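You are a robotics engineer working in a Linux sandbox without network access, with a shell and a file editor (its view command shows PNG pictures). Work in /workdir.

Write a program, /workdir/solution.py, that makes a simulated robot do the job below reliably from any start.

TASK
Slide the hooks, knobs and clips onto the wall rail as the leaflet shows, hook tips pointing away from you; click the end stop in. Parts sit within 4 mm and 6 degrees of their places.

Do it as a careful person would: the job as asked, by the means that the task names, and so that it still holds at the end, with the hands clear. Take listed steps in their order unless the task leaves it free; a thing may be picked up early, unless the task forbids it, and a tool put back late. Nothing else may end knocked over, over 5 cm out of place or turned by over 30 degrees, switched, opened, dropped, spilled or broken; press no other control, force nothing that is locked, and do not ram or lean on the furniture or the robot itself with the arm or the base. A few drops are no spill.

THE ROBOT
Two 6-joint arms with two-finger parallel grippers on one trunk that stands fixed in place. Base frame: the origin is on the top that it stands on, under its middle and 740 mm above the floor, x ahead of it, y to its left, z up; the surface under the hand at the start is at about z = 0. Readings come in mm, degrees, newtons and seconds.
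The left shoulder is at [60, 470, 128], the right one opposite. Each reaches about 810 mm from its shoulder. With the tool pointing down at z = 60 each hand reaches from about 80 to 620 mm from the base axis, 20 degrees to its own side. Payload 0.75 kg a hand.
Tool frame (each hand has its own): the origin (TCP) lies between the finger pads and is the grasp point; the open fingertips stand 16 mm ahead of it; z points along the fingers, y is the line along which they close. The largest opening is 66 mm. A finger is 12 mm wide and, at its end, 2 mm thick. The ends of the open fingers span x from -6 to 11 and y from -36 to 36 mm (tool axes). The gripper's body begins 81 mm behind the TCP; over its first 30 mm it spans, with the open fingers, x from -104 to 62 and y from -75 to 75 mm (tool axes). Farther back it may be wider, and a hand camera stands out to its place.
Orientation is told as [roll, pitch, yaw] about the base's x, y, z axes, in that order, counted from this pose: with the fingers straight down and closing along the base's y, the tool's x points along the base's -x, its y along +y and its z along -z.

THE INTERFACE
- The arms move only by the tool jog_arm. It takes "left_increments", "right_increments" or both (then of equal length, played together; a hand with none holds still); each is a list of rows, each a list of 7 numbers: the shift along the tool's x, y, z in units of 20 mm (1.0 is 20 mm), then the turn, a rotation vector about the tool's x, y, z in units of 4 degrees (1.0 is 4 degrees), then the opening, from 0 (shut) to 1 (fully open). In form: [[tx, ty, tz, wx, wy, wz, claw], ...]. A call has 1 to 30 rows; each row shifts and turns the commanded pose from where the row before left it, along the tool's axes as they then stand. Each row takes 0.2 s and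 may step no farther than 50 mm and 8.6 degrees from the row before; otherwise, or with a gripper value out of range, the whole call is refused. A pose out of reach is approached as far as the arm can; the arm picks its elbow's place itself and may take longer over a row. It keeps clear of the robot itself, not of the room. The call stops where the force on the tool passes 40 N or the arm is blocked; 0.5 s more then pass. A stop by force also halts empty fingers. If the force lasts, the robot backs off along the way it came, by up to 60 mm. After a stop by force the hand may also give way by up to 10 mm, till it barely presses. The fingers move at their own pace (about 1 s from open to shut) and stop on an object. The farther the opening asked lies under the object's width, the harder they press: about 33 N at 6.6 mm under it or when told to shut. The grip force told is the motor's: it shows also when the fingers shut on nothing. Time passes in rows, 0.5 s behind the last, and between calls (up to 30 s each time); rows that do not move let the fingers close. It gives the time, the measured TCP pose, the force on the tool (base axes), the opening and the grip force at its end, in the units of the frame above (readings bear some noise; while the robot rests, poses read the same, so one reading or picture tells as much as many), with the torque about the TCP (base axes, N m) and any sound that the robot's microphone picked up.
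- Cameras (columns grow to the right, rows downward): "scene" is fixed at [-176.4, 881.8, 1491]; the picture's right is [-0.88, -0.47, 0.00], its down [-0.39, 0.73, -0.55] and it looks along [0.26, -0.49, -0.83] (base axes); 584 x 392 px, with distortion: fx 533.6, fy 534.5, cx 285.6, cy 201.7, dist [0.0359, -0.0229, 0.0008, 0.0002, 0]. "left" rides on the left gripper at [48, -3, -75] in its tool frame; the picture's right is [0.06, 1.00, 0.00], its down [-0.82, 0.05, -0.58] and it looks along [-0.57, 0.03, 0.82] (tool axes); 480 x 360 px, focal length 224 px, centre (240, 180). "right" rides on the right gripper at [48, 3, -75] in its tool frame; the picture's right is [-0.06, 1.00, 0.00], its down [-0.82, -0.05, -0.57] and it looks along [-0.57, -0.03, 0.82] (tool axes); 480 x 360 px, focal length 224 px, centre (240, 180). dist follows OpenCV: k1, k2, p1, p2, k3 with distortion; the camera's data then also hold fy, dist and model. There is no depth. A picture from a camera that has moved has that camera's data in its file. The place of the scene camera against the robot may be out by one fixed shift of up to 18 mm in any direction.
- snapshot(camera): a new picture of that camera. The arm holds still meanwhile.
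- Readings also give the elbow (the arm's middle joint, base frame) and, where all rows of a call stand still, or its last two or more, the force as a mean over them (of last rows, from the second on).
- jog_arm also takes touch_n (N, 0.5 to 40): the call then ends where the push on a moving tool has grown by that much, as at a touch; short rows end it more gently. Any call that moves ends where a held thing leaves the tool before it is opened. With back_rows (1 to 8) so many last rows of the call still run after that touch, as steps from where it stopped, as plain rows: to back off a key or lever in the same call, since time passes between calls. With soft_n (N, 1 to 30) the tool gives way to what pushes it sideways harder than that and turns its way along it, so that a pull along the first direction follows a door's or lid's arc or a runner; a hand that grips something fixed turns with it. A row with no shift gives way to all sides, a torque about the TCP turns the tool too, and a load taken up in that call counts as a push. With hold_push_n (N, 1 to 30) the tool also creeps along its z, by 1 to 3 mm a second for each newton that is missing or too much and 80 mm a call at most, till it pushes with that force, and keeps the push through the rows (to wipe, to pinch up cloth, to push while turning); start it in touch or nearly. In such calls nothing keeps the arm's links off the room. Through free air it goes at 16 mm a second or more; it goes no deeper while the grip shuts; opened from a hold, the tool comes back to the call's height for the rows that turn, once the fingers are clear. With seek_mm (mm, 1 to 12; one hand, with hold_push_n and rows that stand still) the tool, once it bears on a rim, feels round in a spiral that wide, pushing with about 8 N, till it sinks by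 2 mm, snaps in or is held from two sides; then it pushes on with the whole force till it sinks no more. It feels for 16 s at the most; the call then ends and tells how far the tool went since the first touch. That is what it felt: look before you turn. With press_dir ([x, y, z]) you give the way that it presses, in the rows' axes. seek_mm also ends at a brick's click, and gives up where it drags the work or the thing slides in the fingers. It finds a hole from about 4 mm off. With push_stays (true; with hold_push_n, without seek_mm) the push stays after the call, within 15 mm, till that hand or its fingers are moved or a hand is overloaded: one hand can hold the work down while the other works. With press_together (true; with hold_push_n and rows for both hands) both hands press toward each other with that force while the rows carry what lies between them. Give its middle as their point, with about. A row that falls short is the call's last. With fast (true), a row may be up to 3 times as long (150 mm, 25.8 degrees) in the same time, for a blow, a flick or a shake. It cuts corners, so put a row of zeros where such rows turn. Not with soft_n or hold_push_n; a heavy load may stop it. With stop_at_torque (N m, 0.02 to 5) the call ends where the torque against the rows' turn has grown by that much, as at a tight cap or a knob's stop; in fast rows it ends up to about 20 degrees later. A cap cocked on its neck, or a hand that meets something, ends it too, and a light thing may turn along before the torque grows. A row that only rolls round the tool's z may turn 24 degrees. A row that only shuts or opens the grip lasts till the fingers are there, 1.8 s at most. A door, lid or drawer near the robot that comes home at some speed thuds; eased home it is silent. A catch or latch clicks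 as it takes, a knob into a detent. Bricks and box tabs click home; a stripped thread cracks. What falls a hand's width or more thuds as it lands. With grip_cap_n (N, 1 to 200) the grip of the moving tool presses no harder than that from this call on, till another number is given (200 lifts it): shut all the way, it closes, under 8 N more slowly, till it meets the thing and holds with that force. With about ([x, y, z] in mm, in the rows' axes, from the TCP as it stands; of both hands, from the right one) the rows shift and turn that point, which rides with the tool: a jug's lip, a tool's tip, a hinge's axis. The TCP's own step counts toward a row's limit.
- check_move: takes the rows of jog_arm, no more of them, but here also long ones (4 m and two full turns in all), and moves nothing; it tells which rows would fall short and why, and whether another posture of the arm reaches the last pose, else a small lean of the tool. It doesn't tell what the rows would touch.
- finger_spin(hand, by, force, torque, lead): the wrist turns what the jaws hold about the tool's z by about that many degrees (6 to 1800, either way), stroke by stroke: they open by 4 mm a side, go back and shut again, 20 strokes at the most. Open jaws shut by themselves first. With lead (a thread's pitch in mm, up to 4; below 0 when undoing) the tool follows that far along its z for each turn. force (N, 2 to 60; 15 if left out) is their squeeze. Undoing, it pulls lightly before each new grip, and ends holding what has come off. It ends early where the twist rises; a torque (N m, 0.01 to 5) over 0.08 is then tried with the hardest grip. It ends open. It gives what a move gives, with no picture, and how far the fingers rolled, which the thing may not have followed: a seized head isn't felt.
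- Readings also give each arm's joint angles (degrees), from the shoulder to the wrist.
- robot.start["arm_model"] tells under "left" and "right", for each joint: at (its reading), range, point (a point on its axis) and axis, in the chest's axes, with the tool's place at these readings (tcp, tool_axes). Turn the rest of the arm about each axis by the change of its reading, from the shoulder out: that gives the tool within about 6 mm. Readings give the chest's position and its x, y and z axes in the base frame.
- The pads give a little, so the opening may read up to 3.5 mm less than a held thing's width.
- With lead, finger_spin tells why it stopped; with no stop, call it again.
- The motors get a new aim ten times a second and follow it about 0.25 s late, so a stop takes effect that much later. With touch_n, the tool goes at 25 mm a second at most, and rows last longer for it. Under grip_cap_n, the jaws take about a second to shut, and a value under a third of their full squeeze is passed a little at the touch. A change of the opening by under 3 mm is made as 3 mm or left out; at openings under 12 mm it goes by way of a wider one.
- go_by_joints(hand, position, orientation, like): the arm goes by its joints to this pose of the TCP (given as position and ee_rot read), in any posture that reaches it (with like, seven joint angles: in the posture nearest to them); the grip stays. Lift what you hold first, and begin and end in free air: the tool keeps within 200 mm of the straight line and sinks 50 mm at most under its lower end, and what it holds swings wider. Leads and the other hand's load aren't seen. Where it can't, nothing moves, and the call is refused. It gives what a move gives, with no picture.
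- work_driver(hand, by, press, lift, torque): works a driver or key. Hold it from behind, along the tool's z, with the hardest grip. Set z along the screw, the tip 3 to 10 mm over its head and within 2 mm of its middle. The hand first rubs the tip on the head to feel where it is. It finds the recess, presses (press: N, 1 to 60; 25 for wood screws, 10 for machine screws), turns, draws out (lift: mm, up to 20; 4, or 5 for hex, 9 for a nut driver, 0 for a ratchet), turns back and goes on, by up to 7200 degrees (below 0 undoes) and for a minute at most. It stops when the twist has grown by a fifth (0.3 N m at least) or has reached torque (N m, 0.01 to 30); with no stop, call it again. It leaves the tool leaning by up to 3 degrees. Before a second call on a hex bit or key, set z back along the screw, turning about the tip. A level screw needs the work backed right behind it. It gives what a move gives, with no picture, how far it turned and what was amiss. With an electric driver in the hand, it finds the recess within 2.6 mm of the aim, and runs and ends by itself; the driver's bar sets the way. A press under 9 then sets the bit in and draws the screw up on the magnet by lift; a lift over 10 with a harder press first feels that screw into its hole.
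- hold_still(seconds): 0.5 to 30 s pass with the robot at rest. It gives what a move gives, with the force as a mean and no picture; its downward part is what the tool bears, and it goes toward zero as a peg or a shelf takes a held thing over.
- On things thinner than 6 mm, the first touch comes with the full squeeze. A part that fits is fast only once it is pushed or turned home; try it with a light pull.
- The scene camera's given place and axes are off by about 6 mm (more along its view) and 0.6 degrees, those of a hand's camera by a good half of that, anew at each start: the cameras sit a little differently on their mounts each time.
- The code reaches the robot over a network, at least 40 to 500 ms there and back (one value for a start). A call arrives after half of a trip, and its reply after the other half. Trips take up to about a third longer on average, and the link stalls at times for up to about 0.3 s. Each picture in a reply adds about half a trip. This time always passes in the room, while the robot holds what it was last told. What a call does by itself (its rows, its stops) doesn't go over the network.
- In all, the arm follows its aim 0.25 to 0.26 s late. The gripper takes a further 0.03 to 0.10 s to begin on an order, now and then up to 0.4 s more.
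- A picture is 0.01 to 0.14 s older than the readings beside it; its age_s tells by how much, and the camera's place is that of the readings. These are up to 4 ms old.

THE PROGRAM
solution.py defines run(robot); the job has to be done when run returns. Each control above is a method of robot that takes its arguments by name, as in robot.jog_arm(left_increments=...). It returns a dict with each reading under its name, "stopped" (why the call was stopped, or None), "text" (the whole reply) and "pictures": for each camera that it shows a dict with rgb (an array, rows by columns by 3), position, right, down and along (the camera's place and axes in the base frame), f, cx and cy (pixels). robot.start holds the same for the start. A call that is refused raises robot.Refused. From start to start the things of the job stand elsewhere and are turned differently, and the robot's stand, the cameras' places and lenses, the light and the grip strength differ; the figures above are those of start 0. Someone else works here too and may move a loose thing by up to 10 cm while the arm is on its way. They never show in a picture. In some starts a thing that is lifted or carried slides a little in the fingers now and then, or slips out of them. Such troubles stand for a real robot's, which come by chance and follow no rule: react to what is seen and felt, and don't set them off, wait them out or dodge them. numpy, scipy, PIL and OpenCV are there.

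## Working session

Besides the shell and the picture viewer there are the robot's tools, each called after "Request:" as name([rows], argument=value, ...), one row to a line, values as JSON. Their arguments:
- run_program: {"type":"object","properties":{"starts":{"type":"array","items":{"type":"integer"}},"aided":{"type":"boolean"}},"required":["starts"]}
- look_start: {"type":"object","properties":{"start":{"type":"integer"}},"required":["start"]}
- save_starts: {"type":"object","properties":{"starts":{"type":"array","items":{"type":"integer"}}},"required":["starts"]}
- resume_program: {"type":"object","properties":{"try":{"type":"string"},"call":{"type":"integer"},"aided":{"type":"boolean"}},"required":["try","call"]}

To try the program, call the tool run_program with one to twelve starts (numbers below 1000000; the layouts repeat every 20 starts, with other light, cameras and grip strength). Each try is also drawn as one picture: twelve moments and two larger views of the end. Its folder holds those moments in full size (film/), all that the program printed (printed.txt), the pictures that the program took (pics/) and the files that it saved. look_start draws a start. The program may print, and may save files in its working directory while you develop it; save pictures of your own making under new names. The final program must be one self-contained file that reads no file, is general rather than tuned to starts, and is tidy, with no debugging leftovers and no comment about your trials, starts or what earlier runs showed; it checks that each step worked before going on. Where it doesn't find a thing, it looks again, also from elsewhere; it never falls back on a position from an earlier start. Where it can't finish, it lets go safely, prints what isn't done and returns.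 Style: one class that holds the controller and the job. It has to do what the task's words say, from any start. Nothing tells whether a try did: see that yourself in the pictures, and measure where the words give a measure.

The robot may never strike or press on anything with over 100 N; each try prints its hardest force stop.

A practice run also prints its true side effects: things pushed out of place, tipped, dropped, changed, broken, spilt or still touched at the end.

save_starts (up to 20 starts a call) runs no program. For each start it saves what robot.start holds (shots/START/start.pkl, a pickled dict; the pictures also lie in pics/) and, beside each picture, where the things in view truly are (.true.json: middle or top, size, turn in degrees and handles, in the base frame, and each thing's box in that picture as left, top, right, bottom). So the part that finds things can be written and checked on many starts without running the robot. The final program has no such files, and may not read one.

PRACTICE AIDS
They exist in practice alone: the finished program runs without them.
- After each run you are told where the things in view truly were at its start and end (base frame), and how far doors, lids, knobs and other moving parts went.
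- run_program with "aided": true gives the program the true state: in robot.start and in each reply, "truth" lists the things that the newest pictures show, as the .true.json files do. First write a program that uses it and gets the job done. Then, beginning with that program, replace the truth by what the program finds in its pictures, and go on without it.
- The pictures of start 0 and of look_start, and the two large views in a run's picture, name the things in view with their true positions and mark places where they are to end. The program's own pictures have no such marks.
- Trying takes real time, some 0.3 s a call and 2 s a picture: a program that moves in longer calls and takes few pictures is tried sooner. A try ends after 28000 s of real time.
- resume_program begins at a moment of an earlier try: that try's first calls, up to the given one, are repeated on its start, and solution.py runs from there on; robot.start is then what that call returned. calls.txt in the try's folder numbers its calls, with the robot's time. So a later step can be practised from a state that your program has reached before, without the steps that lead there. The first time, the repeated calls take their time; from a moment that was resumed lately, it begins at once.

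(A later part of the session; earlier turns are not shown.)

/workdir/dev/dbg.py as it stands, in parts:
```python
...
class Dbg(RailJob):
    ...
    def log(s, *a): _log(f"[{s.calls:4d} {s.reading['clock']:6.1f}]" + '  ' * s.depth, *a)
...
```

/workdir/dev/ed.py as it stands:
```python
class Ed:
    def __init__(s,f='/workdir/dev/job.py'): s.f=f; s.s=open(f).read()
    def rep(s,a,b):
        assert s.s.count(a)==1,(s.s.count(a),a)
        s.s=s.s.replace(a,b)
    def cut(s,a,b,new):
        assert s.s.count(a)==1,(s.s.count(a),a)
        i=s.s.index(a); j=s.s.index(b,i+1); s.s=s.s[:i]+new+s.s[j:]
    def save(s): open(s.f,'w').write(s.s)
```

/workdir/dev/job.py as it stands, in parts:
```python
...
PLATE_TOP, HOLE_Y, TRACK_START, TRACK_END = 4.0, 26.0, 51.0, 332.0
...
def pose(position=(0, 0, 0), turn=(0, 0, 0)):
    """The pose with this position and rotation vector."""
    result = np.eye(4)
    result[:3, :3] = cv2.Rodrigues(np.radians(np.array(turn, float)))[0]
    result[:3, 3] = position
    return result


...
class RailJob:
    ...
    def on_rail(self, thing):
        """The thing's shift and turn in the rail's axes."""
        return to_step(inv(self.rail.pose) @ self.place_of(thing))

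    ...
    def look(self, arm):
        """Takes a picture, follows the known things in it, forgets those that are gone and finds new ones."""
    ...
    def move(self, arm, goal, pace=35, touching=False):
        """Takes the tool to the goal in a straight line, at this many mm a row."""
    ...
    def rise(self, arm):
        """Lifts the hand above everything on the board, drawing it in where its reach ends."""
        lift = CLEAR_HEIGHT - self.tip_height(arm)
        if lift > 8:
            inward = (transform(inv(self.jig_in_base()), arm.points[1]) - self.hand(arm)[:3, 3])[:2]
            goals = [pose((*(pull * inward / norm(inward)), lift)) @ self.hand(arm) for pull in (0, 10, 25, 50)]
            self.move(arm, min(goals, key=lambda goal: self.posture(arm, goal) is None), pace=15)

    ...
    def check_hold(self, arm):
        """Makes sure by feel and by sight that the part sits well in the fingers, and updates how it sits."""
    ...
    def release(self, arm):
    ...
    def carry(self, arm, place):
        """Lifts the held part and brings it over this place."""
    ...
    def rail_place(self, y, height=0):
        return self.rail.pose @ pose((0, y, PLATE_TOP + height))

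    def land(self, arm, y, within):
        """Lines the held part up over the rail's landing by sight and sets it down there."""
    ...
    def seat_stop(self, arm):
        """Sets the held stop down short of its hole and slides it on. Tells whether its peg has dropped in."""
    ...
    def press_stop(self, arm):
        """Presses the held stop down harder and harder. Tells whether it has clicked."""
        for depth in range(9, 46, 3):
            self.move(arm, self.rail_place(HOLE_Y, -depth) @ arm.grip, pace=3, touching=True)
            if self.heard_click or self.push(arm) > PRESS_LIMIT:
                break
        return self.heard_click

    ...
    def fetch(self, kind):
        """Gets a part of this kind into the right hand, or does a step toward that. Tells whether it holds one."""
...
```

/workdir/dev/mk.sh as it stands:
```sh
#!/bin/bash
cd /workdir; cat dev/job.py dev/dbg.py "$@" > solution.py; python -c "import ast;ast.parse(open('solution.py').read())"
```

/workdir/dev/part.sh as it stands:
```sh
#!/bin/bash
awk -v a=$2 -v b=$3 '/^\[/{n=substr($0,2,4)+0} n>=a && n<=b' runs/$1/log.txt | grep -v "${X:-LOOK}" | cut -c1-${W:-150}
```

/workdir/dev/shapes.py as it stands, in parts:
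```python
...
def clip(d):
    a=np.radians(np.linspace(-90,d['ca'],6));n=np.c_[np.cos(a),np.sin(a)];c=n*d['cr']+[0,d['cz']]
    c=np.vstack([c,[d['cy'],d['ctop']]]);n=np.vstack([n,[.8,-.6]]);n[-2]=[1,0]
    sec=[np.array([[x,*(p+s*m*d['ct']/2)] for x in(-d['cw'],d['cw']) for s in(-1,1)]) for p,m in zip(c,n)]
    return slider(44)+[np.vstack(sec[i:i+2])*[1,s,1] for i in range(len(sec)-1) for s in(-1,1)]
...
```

```bash
cd /workdir; W=170 dev/part.sh 019_start15 606 680; W=170 dev/part.sh 019_start19 573 600
```

```text
[ 606  797.9]        TRUE ('end stop', 476, -208, 47, -90, 1)
[ 606  797.9]     move right [ 102.4 -112.    24.8] err [-0.6 -1.2 -3.6] [-0.2  0.3 -0.2] F [-0.8, 0.6, -2.3] lag [ 0.  -0.7 -0.1 -0.3  0.1  0.5]
[ 607  797.9]          held stop 1.00 rail-rel [ 100.5 -115.2   15.9   -0.1    0.2   -0.1] tips in part [ 0.2 -0.   5.1] op 38.9
[ 608  801.4]        TRUE ('end stop', 376, -80, 53, -90, 1)
[ 608  801.4]     move right [ 0.9 15.8 25.1] err [ 0.9 -0.5  3.2] [ 0.3 -0.1 -0.2] F [-2.8, -4.1, -1.4] lag [ 0.1 -0.2 -0.1 -0.1  0.   0.5]
[ 609  801.4]          held stop 1.00 rail-rel [ 0.5 12.9 22.3 -0.3 -0.2 -0. ] tips in part [ 0.2 -0.   5.1] op 38.9
[ 609  801.4]   SEAT_STOP right
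[ 609  801.4]     LAND right 21.5 
[ 610  803.4]          TRUE ('end stop', 376, -71, 48, -90, 1)
[ 610  803.4]       move right [ 0.8 23.3 21.1] err [-0.3  0.3  0.7] [0.3 0.2 0. ] F [-2.5, -3.6, -0.7] lag [-0.1 -0.2  0.   0.3 -0.1  0.2]
[ 611  803.4]            held stop 1.00 rail-rel [-0.2 21.6 16.5 -0.3 -0.3 -0.2] tips in part [ 0.2 -0.1  5.2] op 38.9
[ 612  805.2]          TRUE ('end stop', 374, -70, 37, -90, 1)
[ 612  805.2]        nudge [ 1.  23.2 12.2] err [-1.8  1.  -1.5] [-0.1 -0.   0.3] F [0.0, 0.6, 0.3]
[ 613  806.6]          TRUE ('end stop', 377, -73, 36, -91, 1)
[ 613  806.6]        nudge [ 1.  23.2 12.2] err [ 1.2 -1.7 -2.4] [-0.2  0.1  0.8] F [-0.9, -0.7, 3.7]
[ 614  808.1]        nudge [ 1.  23.2 12.2] err [-0.2 -0.7 -2.1] [-0.2 -0.   0.7] F [1.0, 0.7, -0.7]
[ 615  809.5]        nudge [ 1.  23.2 12.2] err [-1.6  0.8 -1.8] [ 0.  -0.   0.7] F [3.2, 4.2, -0.6]
[ 616  811.0]          TRUE ('end stop', 376, -72, 38, -90, 1)
[ 616  811.0]        nudge [ 1.  23.2 12.2] err [ 0.6 -0.7  0.3] [-0.1 -0.3 -0.3] F [1.6, 4.2, -0.8]
[ 617  811.0]            held stop 1.00 rail-rel [ 0.6 21.3  6.8  0.7 -0.   0.3] tips in part [ 0.2 -0.2  5.4] op 38.8
[ 618  812.7]          TRUE ('end stop', 378, -70, 36, -90, 1)
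[ 618  812.7]        nudge [ 1.  23.   6.4] err [1.5 1.7 4.3] [ 0.3 -0.6 -0.4] F [-1.7, -4.8, -1.3]
[ 619  814.6]        TRUE ('end stop', 378, -67, 36, -90, 2)
[ 619  814.6]     move right [ 1.  27.5  6.4] err [ 2.1 -0.2  4.1] [ 0.8 -0.1  0.1] F [-3.2, -5.3, -0.1] lag [ 0.1 -0.6 -0.3 -0.3  0.2  0.3]
[ 620  814.6]          held stop 0.84 rail-rel [ 2.4 25.7  5.   0.1 -0.9 -0.1] tips in part [ 0.2 -0.3  5.6] op 38.8
[ 621  816.8]     move right [ 1.  29.9  6.4] err [ 2.8 -2.7  4.6] [0.8 0.4 0.2] F [-4.4, -8.9, 0.7] lag [ 0.1 -0.6 -0.3 -0.3  0.2  0.3]
[ 622  816.8]          held stop 0.82 rail-rel [ 2.8 25.7  5.3 -0.3 -0.9 -0.2] tips in part [ 0.2 -0.2  5.5] op 38.8
[ 623  819.1]     move right [ 1.1 32.2  6.4] err [ 3.2 -5.4  4.7] [ 0.4  0.7 -0.2] F [-5.0, -12.0, 2.9] lag [ 0.1 -0.6 -0.3 -0.3  0.2  0.3]
[ 624  819.1]          held stop 0.93 rail-rel [ 3.1 25.8  5.  -0.7 -0.5  0.1] tips in part [ 0.2 -0.2  5.5] op 38.8
[ 624  819.1]   SEAT_STOP right
[ 624  819.1]     LAND right 21.5 
[ 625  821.3]       move right [ 1.  22.6 21.5] err [1.  0.8 0.1] [ 0.2  0.2 -0.1] F [3.0, 3.7, 0.9] lag [-0.  -0.9  0.3 -0.  -0.2  0.3]
[ 626  821.3]            held stop 1.00 rail-rel [ 0.8 22.6 15.8 -0.4 -0.3  0.1] tips in part [ 0.2 -0.1  5.3] op 38.8
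[ 627  823.1]          TRUE ('end stop', 376, -72, 40, -90, 2)
[ 627  823.1]        nudge [ 1.  22.7 12.3] err [-0.1  0.5  1.7] [ 0.5  0.  -0.1] F [3.4, 4.3, -0.6]
[ 628  824.6]        nudge [ 1.  22.7 12.3] err [-0.7  0.  -0.8] [ 0.5 -0.1 -0.1] F [1.8, 1.9, 0.5]
[ 629  824.6]            held stop 1.00 rail-rel [-0.4 21.3  6.3  0.2 -0.5 -0. ] tips in part [ 0.2 -0.2  5.3] op 38.8
[ 630  826.4]        nudge [ 0.9 22.6  6.3] err [1.7 0.8 3.9] [ 0.6 -0.1  0.3] F [-2.9, -4.3, -1.4]
[ 631  828.2]     move right [ 0.9 27.1  6.3] err [ 0.4 -0.2  3.3] [0.3 0.  0.3] F [-2.5, -4.4, -1.3] lag [-0.  -0.5 -0.5 -0.2  0.6  0.3]
[ 632  828.2]          held stop 0.93 rail-rel [ 0.8 25.4  4.4  0.  -0.5 -0.3] tips in part [ 0.2 -0.2  5.5] op 38.8
[ 633  830.4]     move right [ 0.9 29.5  6.3] err [ 1.7 -2.6  4.1] [0.2 0.5 0.2] F [-4.5, -9.6, 1.7] lag [-0.  -0.5 -0.5 -0.2  0.6  0.3]
[ 634  830.4]          held stop 0.95 rail-rel [ 1.7 25.9  4.7 -0.3 -0.3 -0.3] tips in part [ 0.2 -0.2  5.5] op 38.8
[ 635  832.8]     move right [ 0.8 31.9  6.3] err [ 2.2 -5.1  4.3] [-0.2  0.8  0.2] F [-7.4, -14.3, 4.1] lag [-0.  -0.5 -0.5 -0.2  0.6  0.3]
[ 636  832.8]          held stop 0.96 rail-rel [ 2.1 25.9  4.8 -0.8 -0.  -0.1] tips in part [ 0.2 -0.2  5.5] op 38.8
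[ 636  832.8]   SEAT_STOP right
[ 636  832.8]     LAND right 21.5 
[ 637  835.0]       move right [ 0.9 22.3 21.5] err [ 0.4 -0.   0.1] [0.1 0.5 0.1] F [3.8, 4.4, -0.5] lag [-0.2 -0.8  0.   0.2  0.1 -0. ]
[ 638  835.0]            held stop 1.00 rail-rel [-0.2 21.4 16.  -0.6 -0.3 -0.2] tips in part [ 0.1 -0.1  5.3] op 38.8
[ 639  836.8]        nudge [ 0.8 22.4 12.3] err [-0.3  0.1  2.1] [0.4 0.1 0.1] F [0.2, 0.0, 0.5]
[ 640  838.2]          TRUE ('end stop', 378, -70, 39, -90, 1)
[ 640  838.2]        nudge [ 0.8 22.4 12.3] err [1.5 1.7 0.5] [ 0.5 -0.1  0. ] F [-0.3, -1.4, 0.2]
[ 641  839.7]          TRUE ('end stop', 375, -74, 35, -90, 2)
[ 641  839.7]        nudge [ 0.8 22.4 12.3] err [-1.2 -2.1 -2.6] [0.1 0.5 0. ] F [2.6, 4.0, -1.0]
[ 642  841.1]        nudge [ 0.8 22.4 12.3] err [1.  0.4 1.3] [ 0.4 -0.1  0. ] F [0.1, 0.4, -1.9]
[ 643  842.6]        nudge [ 0.8 22.4 12.3] err [-0.4 -0.5 -0.2] [ 0.3  0.1 -0.1] F [1.1, 2.4, -1.3]
[ 644  842.6]            held stop 1.00 rail-rel [-0.3 21.5  6.5 -0.  -0.3 -0. ] tips in part [ 0.2 -0.2  5.5] op 38.8
[ 645  844.4]          TRUE ('end stop', 376, -71, 35, -90, 2)
[ 645  844.4]        nudge [ 0.8 22.3  6.5] err [-0.6  1.   2.9] [ 0.   0.1 -0. ] F [-1.5, -3.1, -0.1]
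[ 646  846.2]     move right [ 0.8 26.8  6.5] err [0.9 0.4 3.2] [ 0.  -0.1  0. ] F [-1.2, -5.3, 4.7] lag [-0.  -0.5 -0.2 -0.1  0.4  0.4]
[ 647  846.2]          held stop 0.82 rail-rel [ 1.2 25.9  4.2  0.1 -0.  -0.1] tips in part [ 0.2 -0.2  5.5] op 38.8
[ 648  848.4]     move right [ 0.8 29.3  6.5] err [ 1.3 -2.5  3.3] [-0.1 -0.   0.1] F [-5.3, -9.6, 2.6] lag [-0.  -0.5 -0.2 -0.1  0.4  0.4]
[ 649  848.4]          held stop 0.82 rail-rel [ 1.2 25.9  4.3 -0.1  0.1 -0.1] tips in part [ 0.2 -0.2  5.4] op 38.8
[ 650  850.9]     move right [ 0.7 31.8  6.5] err [ 1.5 -4.9  3.3] [-0.3  0.4  0.1] F [-7.3, -14.6, 4.6] lag [-0.  -0.5 -0.2 -0.1  0.4  0.4]
[ 651  850.9]          held stop 0.88 rail-rel [ 1.2 25.9  4.3 -0.4  0.4 -0.2] tips in part [ 0.2 -0.2  5.5] op 38.8
[ 651  850.9]   SEAT_STOP right
[ 651  850.9]     LAND right 21.5 
[ 652  853.1]          TRUE ('end stop', 376, -71, 46, -90, 2)
[ 652  853.1]       move right [ 0.8 22.3 21.5] err [-0.1  0.6 -0.7] [-0.3  0.2  0.2] F [2.6, 4.1, -0.5] lag [-0.  -1.   0.4 -0.2 -0.2  0.3]
[ 653  853.1]            held stop 1.00 rail-rel [-0.7 21.9 15.3 -0.4  0.3 -0.3] tips in part [ 0.1 -0.2  5.4] op 38.8
[ 654  855.0]        nudge [ 0.6 22.3 12.4] err [-0.6 -0.4  1.9] [0.1 0.1 0.3] F [3.5, 3.6, -0.9]
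[ 655  856.5]        nudge [ 0.6 22.3 12.4] err [1.6 1.6 1.5] [ 0.6 -0.5  0.5] F [-1.5, -1.8, 0.5]
[ 656  857.9]        nudge [ 0.6 22.3 12.4] err [-0.8 -2.3 -2.6] [0.  0.2 0.5] F [1.2, 2.5, 6.9]
[ 657  859.4]        nudge [ 0.6 22.3 12.4] err [0.3 1.3 1.3] [ 0.3 -0.1  0.5] F [-2.9, -3.0, -0.7]
[ 658  859.4]            held stop 1.00 rail-rel [ 0.6 22.7  8.   0.3 -0.4 -0.5] tips in part [ 0.1 -0.2  5.4] op 38.8
[ 659  861.2]        nudge [ 0.6 22.2  6.4] err [0.5 1.2 3.1] [ 0.2 -0.1  0.5] F [-1.8, -2.1, 1.5]
[ 660  863.0]        TRUE ('end stop', 376, -68, 32, -90, 1)
[ 660  863.0]     move right [ 0.5 26.7  6.4] err [-0.2 -1.1  0.5] [-0.1 -0.1  0.1] F [-2.5, -3.5, -0.8] lag [-0.1 -0.7  0.3 -0.  -0.1  0.1]
[ 661  863.0]          held stop 0.85 rail-rel [-0.  25.3  1.2  0.4  0.  -0. ] tips in part [ 0.1 -0.3  5.5] op 38.8
[ 661  863.0]   PRESS_STOP right
[ 662  865.2]     move right [ 0.5 26.7  0.4] err [ 0.4 -0.3  5.4] [ 0.3 -0.2  0.2] F [-2.1, -2.1, 14.9] lag [-0.1 -0.7  0.3 -0.  -0.1  0.1]
[ 663  867.1]     move right [ 0.5 26.7 -2.6] err [ 0.5 -0.2  8.3] [ 0.4 -0.2  0.2] F [-2.1, -3.5, 16.2] lag [-0.1 -0.7  0.3 -0.  -0.1  0.1]
[ 664  869.1]     TEXT ['heard: snap']
[ 664  869.1]     move right [ 0.5 26.7 -5.6] err [ 0.1 -0.7 10.2] [ 0.2 -0.4  0.1] F [-2.8, -5.5, 17.3] lag [-0.1 -0.7  0.3 -0.  -0.1  0.1]
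[ 664  869.1]   RELEASE right
[ 667  874.0]   move right [ 1.2 25.6 76. ] err [ 0.2 -2.1 -1.6] [ 0.   0.1 -0.3] F [-0.4, -0.1, -2.0] lag [ 0.  -0.4 -0.5  0.1  0.4  0.5]
[ 668  874.0] INSPECT
[ 668  874.0]   PARK right
[ 669  877.8]     move right [ -31.7 -275.6  200.8] err [-2.5 -2.5  3.7] [ 0.8 -1.2 -0. ] F [1.6, 1.6, 1.3] lag [ 0.9  0.8 -0.7 -0.9  0.6  1.2]
[ 670  880.8]   move left [  0. 190. 100.] err [ 0.2  0.1 -0.1] [-0.1 -0.  -0. ] F [-3.9, 2.4, -0.7] lag [ 0.2 -0.5  0.1 -0.2 -0.1  0.2]
[ 671  880.8]   PARK left
[ 672  884.4]     move left [-40.8 464.2 199.6] err [0.1 1.3 2.5] [ 0.3  0.6 -0.1] F [3.3, -0.6, 1.8] lag [ 0.7 -0.1  0.  -0.6 -0.   0.7]
[ 673  887.9]   move right [  0.  60. 100.] err [-0.3 -1.7  0.3] [0.2 0.2 0.1] F [-3.3, -4.5, -1.1] lag [ 0.1 -0.1 -0.6  0.1  0.3  0.2]
[ 675  890.2]   move right [  0.   0. 100.] err [ 0.2 -0.1 -0. ] [-0.1 -0.2  0.2] F [3.3, 3.3, 0.4] lag [ 0.2 -0.2 -0.5 -0.2  0.4  0.3]
Done: all parts are on the rail and the end stop has clicked in.
[ 676  890.2] PARK left
[ 677  892.2]   move left [-41.  463.9 199.5] err [-0.3 -0.3 -2.6] [-0.6 -0.2  0.2] F [-0.7, -0.5, 0.8] lag [ 0.6 -0.5 -0.1 -0.6 -0.1  0.8]
[ 677  892.2] PARK right
[ 678  895.2]   move right [ -31.9 -276.   200.8] err [ 0.3 -2.2  3.6] [ 0.7 -0.8  0.2] F [3.0, 1.3, 1.9] lag [ 0.9  0.3 -0.2 -0.6  0.4  0.9]
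[ 573  978.7]          held stop 0.97 rail-rel [ 100.3 -114.6   20.5   -0.2    0.1   -0. ] tips in part [ 0.  -0.3  3.7] op 39.1
[ 574  982.8]        TRUE ('end stop', 376, -78, 54, -90, 1)
[ 574  982.8]     move right [ 0.1 15.4 23.7] err [0.7 0.6 2.8] [ 0.3 -0.2  0.3] F [-3.3, -3.5, -0.3] lag [-0.  -0.4  0.4 -0.3 -0.5 -0.1]
[ 575  982.8]          held stop 0.99 rail-rel [ 0.1 15.3 22.7  0.1 -0.3 -0.3] tips in part [ 0.  -0.3  3.7] op 39.1
[ 575  982.8]   SEAT_STOP right
[ 575  982.8]     LAND right 21.5 
[ 576  985.6]          TRUE ('end stop', 376, -72, 48, -90, 1)
[ 576  985.6]       move right [ 0.1 22.9 19.7] err [ 0.2 -0.3  0.3] [0.2 0.1 0.1] F [-2.3, -4.8, -1.3] lag [-0.1 -0.3  0.3 -0.  -0.4 -0.3]
[ 577  985.6]            held stop 0.98 rail-rel [-0.1 21.3 16.1  0.1 -0.3 -0.2] tips in part [ 0.1 -0.4  3.9] op 39.1
[ 578  988.1]          TRUE ('end stop', 375, -72, 39, -90, 1)
[ 578  988.1]        nudge [ 0.3 22.8 10.9] err [-1.   0.8  0. ] [-0.1 -0.2  0.3] F [-0.1, -0.1, 1.7]
[ 579  989.9]          TRUE ('end stop', 377, -73, 38, -90, 1)
[ 579  989.9]        nudge [ 0.3 22.8 10.9] err [ 0.6 -0.6 -0.6] [-0.1 -0.1  0.2] F [-0.4, -0.6, 0.3]
[ 580  989.9]            held stop 0.87 rail-rel [ 0.4 20.6  6.7  0.6  0.2 -0.2] tips in part [ 0.1 -0.6  3.7] op 39.1
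[ 581  992.4]          TRUE ('end stop', 377, -72, 35, -90, 1)
[ 581  992.4]        nudge [ 0.3 22.6  4.7] err [0.5 0.3 2.2] [-0.1 -0.4  0.2] F [-2.8, -4.7, 1.3]
[ 582  994.7]        TRUE ('end stop', 376, -68, 33, -90, 2)
[ 582  994.7]     move right [ 0.3 27.1  4.7] err [-0.1  0.4 -0.1] [ 0.1  0.2 -0.4] F [-4.7, -5.0, 0.1] lag [-0.1 -0.3  0.3 -0.3 -0.4 -0.1]
[ 583  994.7]          held stop 0.84 rail-rel [ 0.1 26.   0.8 -0.3  0.1  0.5] tips in part [ 0.1 -0.7  4. ] op 39.1
[ 583  994.7]   PRESS_STOP right
[ 584  997.6]     move right [ 0.3 27.1 -1.3] err [0.3 0.5 4.9] [ 0.1  0.2 -0.2] F [-1.8, -4.4, 14.4] lag [-0.1 -0.3  0.3 -0.3 -0.4 -0.1]
[ 585  999.8]     TEXT ['heard: snap']
[ 585  999.8]        TRUE ('sliding hook', 378, 38, 52, -90, 0)
[ 585  999.8]        TRUE ('end stop', 376, -68, 31, -90, 0)
[ 585  999.8]     move right [ 0.3 27.1 -4.3] err [-0.2  0.2  6.7] [ 0.1  0.  -0.2] F [-3.7, -4.4, 17.4] lag [-0.1 -0.3  0.3 -0.3 -0.4 -0.1]
[ 585  999.8]   RELEASE right
[ 588 1005.6]   move right [ 0.4 27.3 76. ] err [ 1.   1.  -2.9] [-0.2  0.2  0.1] F [-0.7, -1.5, -2.5] lag [-0.  -1.   0.9 -0.3 -0.6 -0.2]
[ 589 1005.6] INSPECT
[ 589 1005.6]   PARK right
[ 590 1010.1]     move right [ -39.7 -277.3  198.9] err [-1.2 -2.   1.7] [ 0.5 -0.7  0. ] F [2.5, 1.6, 2.0] lag [ 0.6  0.4 -0.2 -0.7  0.   0.6]
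[ 591 1013.5]   move left [  0. 190. 100.] err [-0.5  1.7 -0.6] [ 0.  -0.2 -0.1] F [-3.0, 3.0, -1.1] lag [ 0.1 -0.5 -0.4 -0.1  0.1  0.2]
[ 592 1013.5]   PARK left
[ 593 1017.8]     move left [-34.1 462.4 199.8] err [-1.1  2.6  1.8] [ 0.4  0.3 -0.2] F [2.8, -1.6, 1.2] lag [ 0.6 -0.1 -0.3 -0.4  0.1  0.6]
[ 594 1021.6]   move right [  0.  60. 100.] err [-0.4  0.5 -0.3] [0.3 0.1 0.1] F [-3.5, -4.2, -1.0] lag [-0.1 -0.3  0.2 -0.  -0.1 -0.3]
[ 596 1024.6]   move right [  0.   0. 100.] err [ 0.9 -0.2 -1.2] [-0.3  0.1 -0. ] F [3.2, 3.6, 0.9] lag [ 0.1 -0.6  0.5 -0.3 -0.5  0.1]
Done: all parts are on the rail and the end stop has clicked in.
[ 597 1024.6] PARK left
[ 598 1027.3]   move left [-34.3 462.1 199.8] err [-1.2  0.2 -2.8] [-0.5 -0.   0.1] F [-2.6, 0.7, -0.4] lag [ 0.7 -0.2 -0.7 -0.6  0.2  0.8]
[ 598 1027.3] PARK right
[ 599 1030.7]   move right [ -40.  -277.9  198.9] err [-1.5 -0.5  2.6] [ 0.4 -0.6 -0. ] F [3.8, 0.7, 0.6] lag [ 0.4  0.4  0.1 -0.7 -0.2  0.3]
```

```bash
cd /workdir; cat > /tmp/e1.py <<'EOF'
import sys; sys.path.insert(0,'dev')
from ed import Ed
e=Ed()
e.cut('    def seat_stop(self, arm):','    def press_stop(self, arm):','''    def seat_stop(self, arm):
        """Sets the held stop down short of its hole and rubs it over that. Tells whether its peg has dropped in."""
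        self.land(arm, HOLE_Y - 4.5, (.8, 1.5, 1.5))
        across, along = 0, HOLE_Y
        for depth in (3, 5, 6, 7, 7):
            self.move(arm, pose((across, 0, 0)) @ self.rail_place(along, -depth) @ arm.grip, pace=1.5, touching=True)
            self.check_hold(arm)
            x, y, z = self.on_rail(arm.held)[:3]
            if z < PLATE_TOP - 1.6 and abs(y - HOLE_Y) < 2:
                return True
            across = np.clip(across - x - np.sign(x), -5, 5)
            along = np.clip(along + HOLE_Y - .5 - y, HOLE_Y - 3, HOLE_Y + 3)
        return False

''')
e.save()
EOF
python /tmp/e1.py
cat > dev/x_seat.py <<'EOF'

class SeatTest(Dbg):
    def click_stop(s):
        arm = s.right
        if not s.heard_click and s.fetch("stop"):
            s.carry(arm, s.rail_place(HOLE_Y - 12))
            for k in range(8):
                c = s.calls; r = s.seat_stop(arm); s.log('SEATED', r, s.calls - c, s.on_rail(arm.held), s.reading['right_force'])
                if s.heard_click: break
            if not (s.heard_click or any(s.seat_stop(arm) and s.press_stop(arm) for _ in range(4))):
                raise RuntimeError("the end stop doesn't click in")
            s.release(arm); s.rise(arm); s.look(arm)
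        return s.heard_click
def run(robot):
    SeatTest(robot).run()
EOF
dev/mk.sh dev/x_seat.py
```

```text
(no output)
```

Request:
run_program(starts=[15,10,13,22,23,24,26,27], aided=true)

```text
start 15: the program ran to its end; ended at 951 s after 726 calls; force stops 0; side effects: none; picture: runs/020_start15/film.png
truly, at the start (base frame, mm): broom clip middle [455.0, 320.0, 48.0], turned -90.0 degrees; sliding hook middle [292.0, -170.0, 47.0], turned -90.0 degrees; sliding knob middle [310.0, 395.0, 43.0], turned -90.0 degrees; sliding hook middle [387.0, -245.0, 47.0], turned -90.0 degrees; broom clip middle [310.0, 320.0, 48.0], turned -90.0 degrees; sliding hook middle [387.0, -170.0, 47.0], turned -90.0 degrees; sliding knob middle [290.0, -245.0, 43.0], turned -90.0 degrees; sliding hook middle [457.0, 395.0, 47.0], turned -90.0 degrees; end stop middle [475.0, -207.0, 30.0], turned -90.0 degrees; wall rail middle [375.0, 75.0, 31.0], turned -90.0 degrees; hook rail jig board middle [375.0, 75.0, 17.0], turned -90.0 degrees; hook rail leaflet middle [640.0, 75.0, 133.0], turned -90.0 degrees
truly, at the end (base frame, mm): broom clip middle [375.0, 75.0, 53.0], turned -90.0 degrees; sliding hook middle [377.0, 113.0, 52.0], turned -90.0 degrees; sliding knob middle [375.0, 145.0, 48.0], turned -90.0 degrees; sliding hook middle [377.0, 37.0, 52.0], turned -90.0 degrees; broom clip middle [375.0, 215.0, 53.0], turned -90.0 degrees; sliding hook middle [377.0, 177.0, 52.0], turned -90.0 degrees; sliding knob middle [375.0, 5.0, 48.0], turned -90.0 degrees; sliding hook middle [378.0, -27.0, 52.0], turned -90.0 degrees; end stop middle [376.0, -68.0, 31.0], turned -90.0 degrees; folded yellow t-shirt middle [315.0, -472.0, 31.0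], turned -89.0 degrees; folded yellow t-shirt middle [325.0, -468.0, 10.0], turned -91.0 degrees; wall rail middle [375.0, 75.0, 31.0], turned -90.0 degrees; yellow t-shirt middle [610.0, -466.0, 28.0], its own corners (two of the hem, then the upper outer ends) [[547.0, -448.0, 2.0], [576.0, -535.0, 2.0], [606.0, -562.0, 1.0], [566.0, -384.0, 1.0]], the middle of its top edge [710.0, -487.0, 2.0], 20% lying open; hook rail jig board middle [375.0, 75.0, 17.0], turned -90.0 degrees; hook rail leaflet middle [640.0, 75.0, 133.0], turned -90.0 degrees
Trying again: the knob isn't gripped across its base
Done: all parts are on the rail and the end stop has clicked in.

start 10: the program ran to its end; ended at 871 s after 686 calls; force stops 0; side effects: none; picture: runs/020_start10/film.png
truly, at the start (base frame, mm): broom clip middle [455.0, 270.0, 48.0], turned -90.0 degrees; sliding hook middle [292.0, -220.0, 47.0], turned -90.0 degrees; sliding knob middle [310.0, 345.0, 43.0], turned -90.0 degrees; sliding hook middle [387.0, -295.0, 47.0], turned -90.0 degrees; broom clip middle [310.0, 270.0, 48.0], turned -90.0 degrees; sliding hook middle [387.0, -220.0, 47.0], turned -90.0 degrees; sliding knob middle [290.0, -295.0, 43.0], turned -90.0 degrees; sliding hook middle [457.0, 345.0, 47.0], turned -90.0 degrees; end stop middle [475.0, -257.0, 30.0], turned -90.0 degrees; wall rail middle [375.0, 25.0, 31.0], turned -90.0 degrees; hook rail jig board middle [375.0, 25.0, 17.0], turned -90.0 degrees; hook rail leaflet middle [640.0, 25.0, 133.0], turned -90.0 degrees
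truly, at the end (base frame, mm): broom clip middle [375.0, 27.0, 53.0], turned -90.0 degrees; sliding hook middle [377.0, 65.0, 52.0], turned -90.0 degrees; sliding knob middle [375.0, 97.0, 48.0], turned -90.0 degrees; sliding hook middle [378.0, -11.0, 52.0], turned -90.0 degrees; broom clip middle [375.0, 167.0, 53.0], turned -90.0 degrees; sliding hook middle [377.0, 129.0, 52.0], turned -90.0 degrees; sliding knob middle [376.0, -43.0, 48.0], turned -90.0 degrees; sliding hook middle [378.0, -75.0, 52.0], turned -90.0 degrees; end stop middle [375.0, -116.0, 31.0], turned -90.0 degrees; folded yellow t-shirt middle [315.0, -522.0, 31.0], turned -89.0 degrees; folded yellow t-shirt middle [325.0, -518.0, 10.0], turned -91.0 degrees; yellow t-shirt middle [610.0, -516.0, 28.0], its own corners (two of the hem, then the upper outer ends) [[547.0, -498.0, 2.0], [576.0, -585.0, 2.0], [606.0, -612.0, 1.0], [566.0, -433.0, 1.0]], the middle of its top edge [710.0, -537.0, 2.0], 20% lying open; wall rail middle [376.0, 27.0, 31.0], turned -90.0 degrees; hook rail jig board middle [376.0, 27.0, 17.0], turned -90.0 degrees
Trying again: the clip isn't where it was
Done: all parts are on the rail and the end stop has clicked in.

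start 13: the program ran to its end; ended at 916 s after 709 calls; force stops 0; side effects: none; picture: runs/020_start13/film.png
truly, at the start (base frame, mm): broom clip middle [455.0, 320.0, 48.0], turned -90.0 degrees; sliding hook middle [292.0, -170.0, 47.0], turned -90.0 degrees; sliding knob middle [310.0, 395.0, 43.0], turned -90.0 degrees; sliding hook middle [387.0, -245.0, 47.0], turned -90.0 degrees; broom clip middle [310.0, 320.0, 48.0], turned -90.0 degrees; sliding hook middle [387.0, -170.0, 47.0], turned -90.0 degrees; sliding knob middle [290.0, -245.0, 43.0], turned -90.0 degrees; sliding hook middle [457.0, 395.0, 47.0], turned -90.0 degrees; end stop middle [475.0, -207.0, 30.0], turned -90.0 degrees; wall rail middle [375.0, 75.0, 31.0], turned -90.0 degrees; hook rail jig board middle [375.0, 75.0, 17.0], turned -90.0 degrees; hook rail leaflet middle [640.0, 75.0, 133.0], turned -90.0 degrees
truly, at the end (base frame, mm): broom clip middle [375.0, 75.0, 53.0], turned -90.0 degrees; sliding hook middle [377.0, 113.0, 52.0], turned -90.0 degrees; sliding knob middle [375.0, 145.0, 48.0], turned -90.0 degrees; sliding hook middle [378.0, 37.0, 52.0], turned -90.0 degrees; broom clip middle [374.0, 215.0, 53.0], turned -90.0 degrees; sliding hook middle [377.0, 177.0, 52.0], turned -90.0 degrees; sliding knob middle [376.0, 5.0, 48.0], turned -90.0 degrees; sliding hook middle [378.0, -27.0, 52.0], turned -90.0 degrees; end stop middle [376.0, -68.0, 31.0], turned -90.0 degrees; folded yellow t-shirt middle [315.0, -472.0, 31.0], turned -89.0 degrees; folded yellow t-shirt middle [325.0, -468.0, 10.0], turned -91.0 degrees; wall rail middle [375.0, 75.0, 31.0], turned -90.0 degrees; yellow t-shirt middle [610.0, -466.0, 28.0],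 its own corners (two of the hem, then the upper outer ends) [[547.0, -448.0, 2.0], [576.0, -535.0, 2.0], [606.0, -562.0, 1.0], [566.0, -384.0, 1.0]], the middle of its top edge [710.0, -487.0, 2.0], 20% lying open; hook rail jig board middle [375.0, 75.0, 17.0], turned -90.0 degrees; hook rail leaflet middle [640.0, 75.0, 133.0], turned -90.0 degrees
Trying again: the knob isn't where it was
Done: all parts are on the rail and the end stop has clicked in.

start 22: the program ran to its end; ended at 1013 s after 757 calls; force stops 0; side effects: none; picture: runs/020_start22/film.png
truly, at the start (base frame, mm): broom clip middle [455.0, 370.0, 48.0], turned -90.0 degrees; sliding hook middle [292.0, -120.0, 47.0], turned -90.0 degrees; sliding knob middle [310.0, 445.0, 43.0], turned -90.0 degrees; sliding hook middle [387.0, -195.0, 47.0], turned -90.0 degrees; broom clip middle [310.0, 370.0, 48.0], turned -90.0 degrees; sliding hook middle [387.0, -120.0, 47.0], turned -90.0 degrees; sliding knob middle [290.0, -195.0, 43.0], turned -90.0 degrees; sliding hook middle [457.0, 445.0, 47.0], turned -90.0 degrees; end stop middle [475.0, -157.0, 30.0], turned -90.0 degrees; wall rail middle [375.0, 125.0, 31.0], turned -90.0 degrees; hook rail jig board middle [375.0, 125.0, 17.0], turned -90.0 degrees; hook rail leaflet middle [640.0, 125.0, 133.0], turned -90.0 degrees
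truly, at the end (base frame, mm): broom clip middle [374.0, 124.0, 53.0], turned -90.0 degrees; sliding hook middle [376.0, 162.0, 52.0], turned -90.0 degrees; sliding knob middle [375.0, 194.0, 48.0], turned -90.0 degrees; sliding hook middle [377.0, 86.0, 52.0], turned -90.0 degrees; broom clip middle [374.0, 265.0, 53.0], turned -90.0 degrees; sliding hook middle [377.0, 227.0, 52.0], turned -90.0 degrees; sliding knob middle [374.0, 54.0, 48.0], turned -90.0 degrees; sliding hook middle [377.0, 22.0, 52.0], turned -90.0 degrees; end stop middle [374.0, -19.0, 31.0], turned -90.0 degrees; folded yellow t-shirt middle [315.0, -422.0, 31.0], turned -89.0 degrees; folded yellow t-shirt middle [325.0, -418.0, 10.0], turned -91.0 degrees; wall rail middle [375.0, 125.0, 31.0], turned -90.0 degrees; hook rail jig board middle [375.0, 124.0, 17.0], turned -90.0 degrees; yellow t-shirt middle [610.0, -416.0, 28.0], its own corners (two of the hem, then the upper outer ends) [[547.0, -398.0, 2.0], [576.0, -485.0, 2.0], [606.0, -512.0, 1.0], [566.0, -334.0, 1.0]], the middle of its top edge [710.0, -437.0, 2.0], 20% lying open; hook rail leaflet middle [640.0, 125.0, 133.0], turned -90.0 degrees
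Done: all parts are on the rail and the end stop has clicked in.

start 23: the program ran to its end; ended at 1156 s after 678 calls; force stops 0; side effects: none; picture: runs/020_start23/film.png
truly, at the start (base frame, mm): broom clip middle [455.0, 270.0, 48.0], turned -90.0 degrees; sliding hook middle [292.0, -220.0, 47.0], turned -90.0 degrees; sliding knob middle [310.0, 345.0, 43.0], turned -90.0 degrees; sliding hook middle [387.0, -295.0, 47.0], turned -90.0 degrees; broom clip middle [310.0, 270.0, 48.0], turned -90.0 degrees; sliding hook middle [387.0, -220.0, 47.0], turned -90.0 degrees; sliding knob middle [290.0, -295.0, 43.0], turned -90.0 degrees; sliding hook middle [457.0, 345.0, 47.0], turned -90.0 degrees; end stop middle [475.0, -257.0, 30.0], turned -90.0 degrees; wall rail middle [375.0, 25.0, 31.0], turned -90.0 degrees; hook rail jig board middle [375.0, 25.0, 17.0], turned -90.0 degrees; hook rail leaflet middle [640.0, 25.0, 133.0], turned -90.0 degrees
truly, at the end (base frame, mm): broom clip middle [376.0, 28.0, 53.0], turned -90.0 degrees; sliding hook middle [378.0, 66.0, 52.0], turned -90.0 degrees; sliding knob middle [377.0, 98.0, 48.0], turned -90.0 degrees; sliding hook middle [378.0, -10.0, 52.0], turned -90.0 degrees; broom clip middle [377.0, 168.0, 53.0], turned -90.0 degrees; sliding hook middle [378.0, 130.0, 52.0], turned -90.0 degrees; sliding knob middle [376.0, -42.0, 48.0], turned -90.0 degrees; sliding hook middle [378.0, -74.0, 52.0], turned -90.0 degrees; end stop middle [375.0, -115.0, 31.0], turned -90.0 degrees; folded yellow t-shirt middle [315.0, -522.0, 31.0], turned -89.0 degrees; folded yellow t-shirt middle [325.0, -518.0, 10.0], turned -91.0 degrees; yellow t-shirt middle [610.0, -516.0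, 28.0], its own corners (two of the hem, then the upper outer ends) [[547.0, -498.0, 2.0], [576.0, -585.0, 2.0], [606.0, -612.0, 1.0], [566.0, -434.0, 1.0]], the middle of its top edge [710.0, -537.0, 2.0], 20% lying open; wall rail middle [376.0, 28.0, 31.0], turned -90.0 degrees; hook rail jig board middle [376.0, 28.0, 17.0], turned -90.0 degrees
Done: all parts are on the rail and the end stop has clicked in.

start 24: the program ran to its end; ended at 1112 s after 710 calls; force stops 0; side effects: none; picture: runs/020_start24/film.png
truly, at the start (base frame, mm): broom clip middle [455.0, 320.0, 48.0], turned -90.0 degrees; sliding hook middle [292.0, -170.0, 47.0], turned -90.0 degrees; sliding knob middle [310.0, 395.0, 43.0], turned -90.0 degrees; sliding hook middle [387.0, -245.0, 47.0], turned -90.0 degrees; broom clip middle [310.0, 320.0, 48.0], turned -90.0 degrees; sliding hook middle [387.0, -170.0, 47.0], turned -90.0 degrees; sliding knob middle [290.0, -245.0, 43.0], turned -90.0 degrees; sliding hook middle [457.0, 395.0, 47.0], turned -90.0 degrees; end stop middle [475.0, -207.0, 30.0], turned -90.0 degrees; wall rail middle [375.0, 75.0, 31.0], turned -90.0 degrees; hook rail jig board middle [375.0, 75.0, 17.0], turned -90.0 degrees; hook rail leaflet middle [640.0, 75.0, 133.0], turned -90.0 degrees
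truly, at the end (base frame, mm): broom clip middle [377.0, 80.0, 53.0], turned -90.0 degrees; sliding hook middle [378.0, 118.0, 52.0], turned -90.0 degrees; sliding knob middle [376.0, 150.0, 48.0], turned -90.0 degrees; sliding hook middle [379.0, 42.0, 52.0], turned -90.0 degrees; broom clip middle [376.0, 220.0, 53.0], turned -90.0 degrees; sliding hook middle [378.0, 182.0, 52.0], turned -90.0 degrees; sliding knob middle [378.0, 10.0, 48.0], turned -90.0 degrees; sliding hook middle [380.0, -22.0, 52.0], turned -90.0 degrees; end stop middle [378.0, -64.0, 31.0], turned -90.0 degrees; folded yellow t-shirt middle [315.0, -472.0, 31.0], turned -89.0 degrees; folded yellow t-shirt middle [325.0, -468.0, 10.0], turned -91.0 degrees; wall rail middle [377.0, 80.0, 31.0], turned -90.0 degrees; yellow t-shirt middle [610.0, -466.0, 28.0], its own corners (two of the hem, then the upper outer ends) [[547.0, -448.0, 2.0], [576.0, -535.0, 2.0], [606.0, -562.0, 1.0], [566.0, -383.0, 1.0]], the middle of its top edge [710.0, -487.0, 2.0], 20% lying open; hook rail jig board middle [376.0, 80.0, 17.0], turned -90.0 degrees; hook rail leaflet middle [640.0, 75.0, 133.0], turned -90.0 degrees
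Done: all parts are on the rail and the end stop has clicked in.

start 26: the program ran to its end; ended at 1001 s after 651 calls; force stops 0; side effects: none; picture: runs/020_start26/film.png
truly, at the start (base frame, mm): broom clip middle [455.0, 270.0, 48.0], turned -90.0 degrees; sliding hook middle [292.0, -220.0, 47.0], turned -90.0 degrees; sliding knob middle [310.0, 345.0, 43.0], turned -90.0 degrees; sliding hook middle [387.0, -295.0, 47.0], turned -90.0 degrees; broom clip middle [310.0, 270.0, 48.0], turned -90.0 degrees; sliding hook middle [387.0, -220.0, 47.0], turned -90.0 degrees; sliding knob middle [290.0, -295.0, 43.0], turned -90.0 degrees; sliding hook middle [457.0, 345.0, 47.0], turned -90.0 degrees; end stop middle [475.0, -257.0, 30.0], turned -90.0 degrees; wall rail middle [375.0, 25.0, 31.0], turned -90.0 degrees; hook rail jig board middle [375.0, 25.0, 17.0], turned -90.0 degrees; hook rail leaflet middle [640.0, 25.0, 133.0], turned -90.0 degrees
truly, at the end (base frame, mm): broom clip middle [375.0, 25.0, 53.0], turned -90.0 degrees; sliding hook middle [377.0, 63.0, 52.0], turned -90.0 degrees; sliding knob middle [375.0, 95.0, 48.0], turned -90.0 degrees; sliding hook middle [378.0, -13.0, 52.0], turned -90.0 degrees; broom clip middle [375.0, 165.0, 53.0], turned -90.0 degrees; sliding hook middle [377.0, 127.0, 52.0], turned -90.0 degrees; sliding knob middle [376.0, -45.0, 48.0], turned -90.0 degrees; sliding hook middle [378.0, -77.0, 52.0], turned -90.0 degrees; end stop middle [376.0, -118.0, 31.0], turned -90.0 degrees; folded yellow t-shirt middle [315.0, -522.0, 31.0], turned -89.0 degrees; folded yellow t-shirt middle [325.0, -518.0, 10.0], turned -91.0 degrees; yellow t-shirt middle [610.0, -516.0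, 28.0], its own corners (two of the hem, then the upper outer ends) [[547.0, -498.0, 2.0], [576.0, -585.0, 2.0], [606.0, -612.0, 1.0], [566.0, -434.0, 1.0]], the middle of its top edge [710.0, -537.0, 2.0], 20% lying open; wall rail middle [375.0, 26.0, 31.0], turned -90.0 degrees; hook rail jig board middle [375.0, 25.0, 17.0], turned -90.0 degrees
Done: all parts are on the rail and the end stop has clicked in.

start 27: the program ran to its end; ended at 1001 s after 697 calls; force stops 0; side effects: none; picture: runs/020_start27/film.png
truly, at the start (base frame, mm): broom clip middle [455.0, 320.0, 48.0], turned -90.0 degrees; sliding hook middle [292.0, -170.0, 47.0], turned -90.0 degrees; sliding knob middle [310.0, 395.0, 43.0], turned -90.0 degrees; sliding hook middle [387.0, -245.0, 47.0], turned -90.0 degrees; broom clip middle [310.0, 320.0, 48.0], turned -90.0 degrees; sliding hook middle [387.0, -170.0, 47.0], turned -90.0 degrees; sliding knob middle [290.0, -245.0, 43.0], turned -90.0 degrees; sliding hook middle [457.0, 395.0, 47.0], turned -90.0 degrees; end stop middle [475.0, -207.0, 30.0], turned -90.0 degrees; wall rail middle [375.0, 75.0, 31.0], turned -90.0 degrees; hook rail jig board middle [375.0, 75.0, 17.0], turned -90.0 degrees; hook rail leaflet middle [640.0, 75.0, 133.0], turned -90.0 degrees
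truly, at the end (base frame, mm): broom clip middle [375.0, 76.0, 53.0], turned -90.0 degrees; sliding hook middle [377.0, 114.0, 52.0], turned -90.0 degrees; sliding knob middle [374.0, 146.0, 48.0], turned -90.0 degrees; sliding hook middle [378.0, 38.0, 52.0], turned -90.0 degrees; broom clip middle [374.0, 216.0, 53.0], turned -90.0 degrees; sliding hook middle [377.0, 178.0, 52.0], turned -90.0 degrees; sliding knob middle [376.0, 6.0, 48.0], turned -90.0 degrees; sliding hook middle [378.0, -27.0, 52.0], turned -90.0 degrees; end stop middle [376.0, -68.0, 31.0], turned -90.0 degrees; folded yellow t-shirt middle [315.0, -472.0, 31.0], turned -89.0 degrees; folded yellow t-shirt middle [325.0, -468.0, 10.0], turned -91.0 degrees; wall rail middle [375.0, 76.0, 31.0], turned -90.0 degrees; yellow t-shirt middle [610.0, -466.0, 28.0], its own corners (two of the hem, then the upper outer ends) [[547.0, -448.0, 2.0], [576.0, -535.0, 2.0], [606.0, -562.0, 1.0], [566.0, -383.0, 1.0]], the middle of its top edge [710.0, -487.0, 2.0], 20% lying open; hook rail jig board middle [375.0, 75.0, 17.0], turned -90.0 degrees; hook rail leaflet middle [640.0, 75.0, 133.0], turned -90.0 degrees
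Trying again: the knob isn't where it was
Done: all parts are on the rail and the end stop has clicked in.
```

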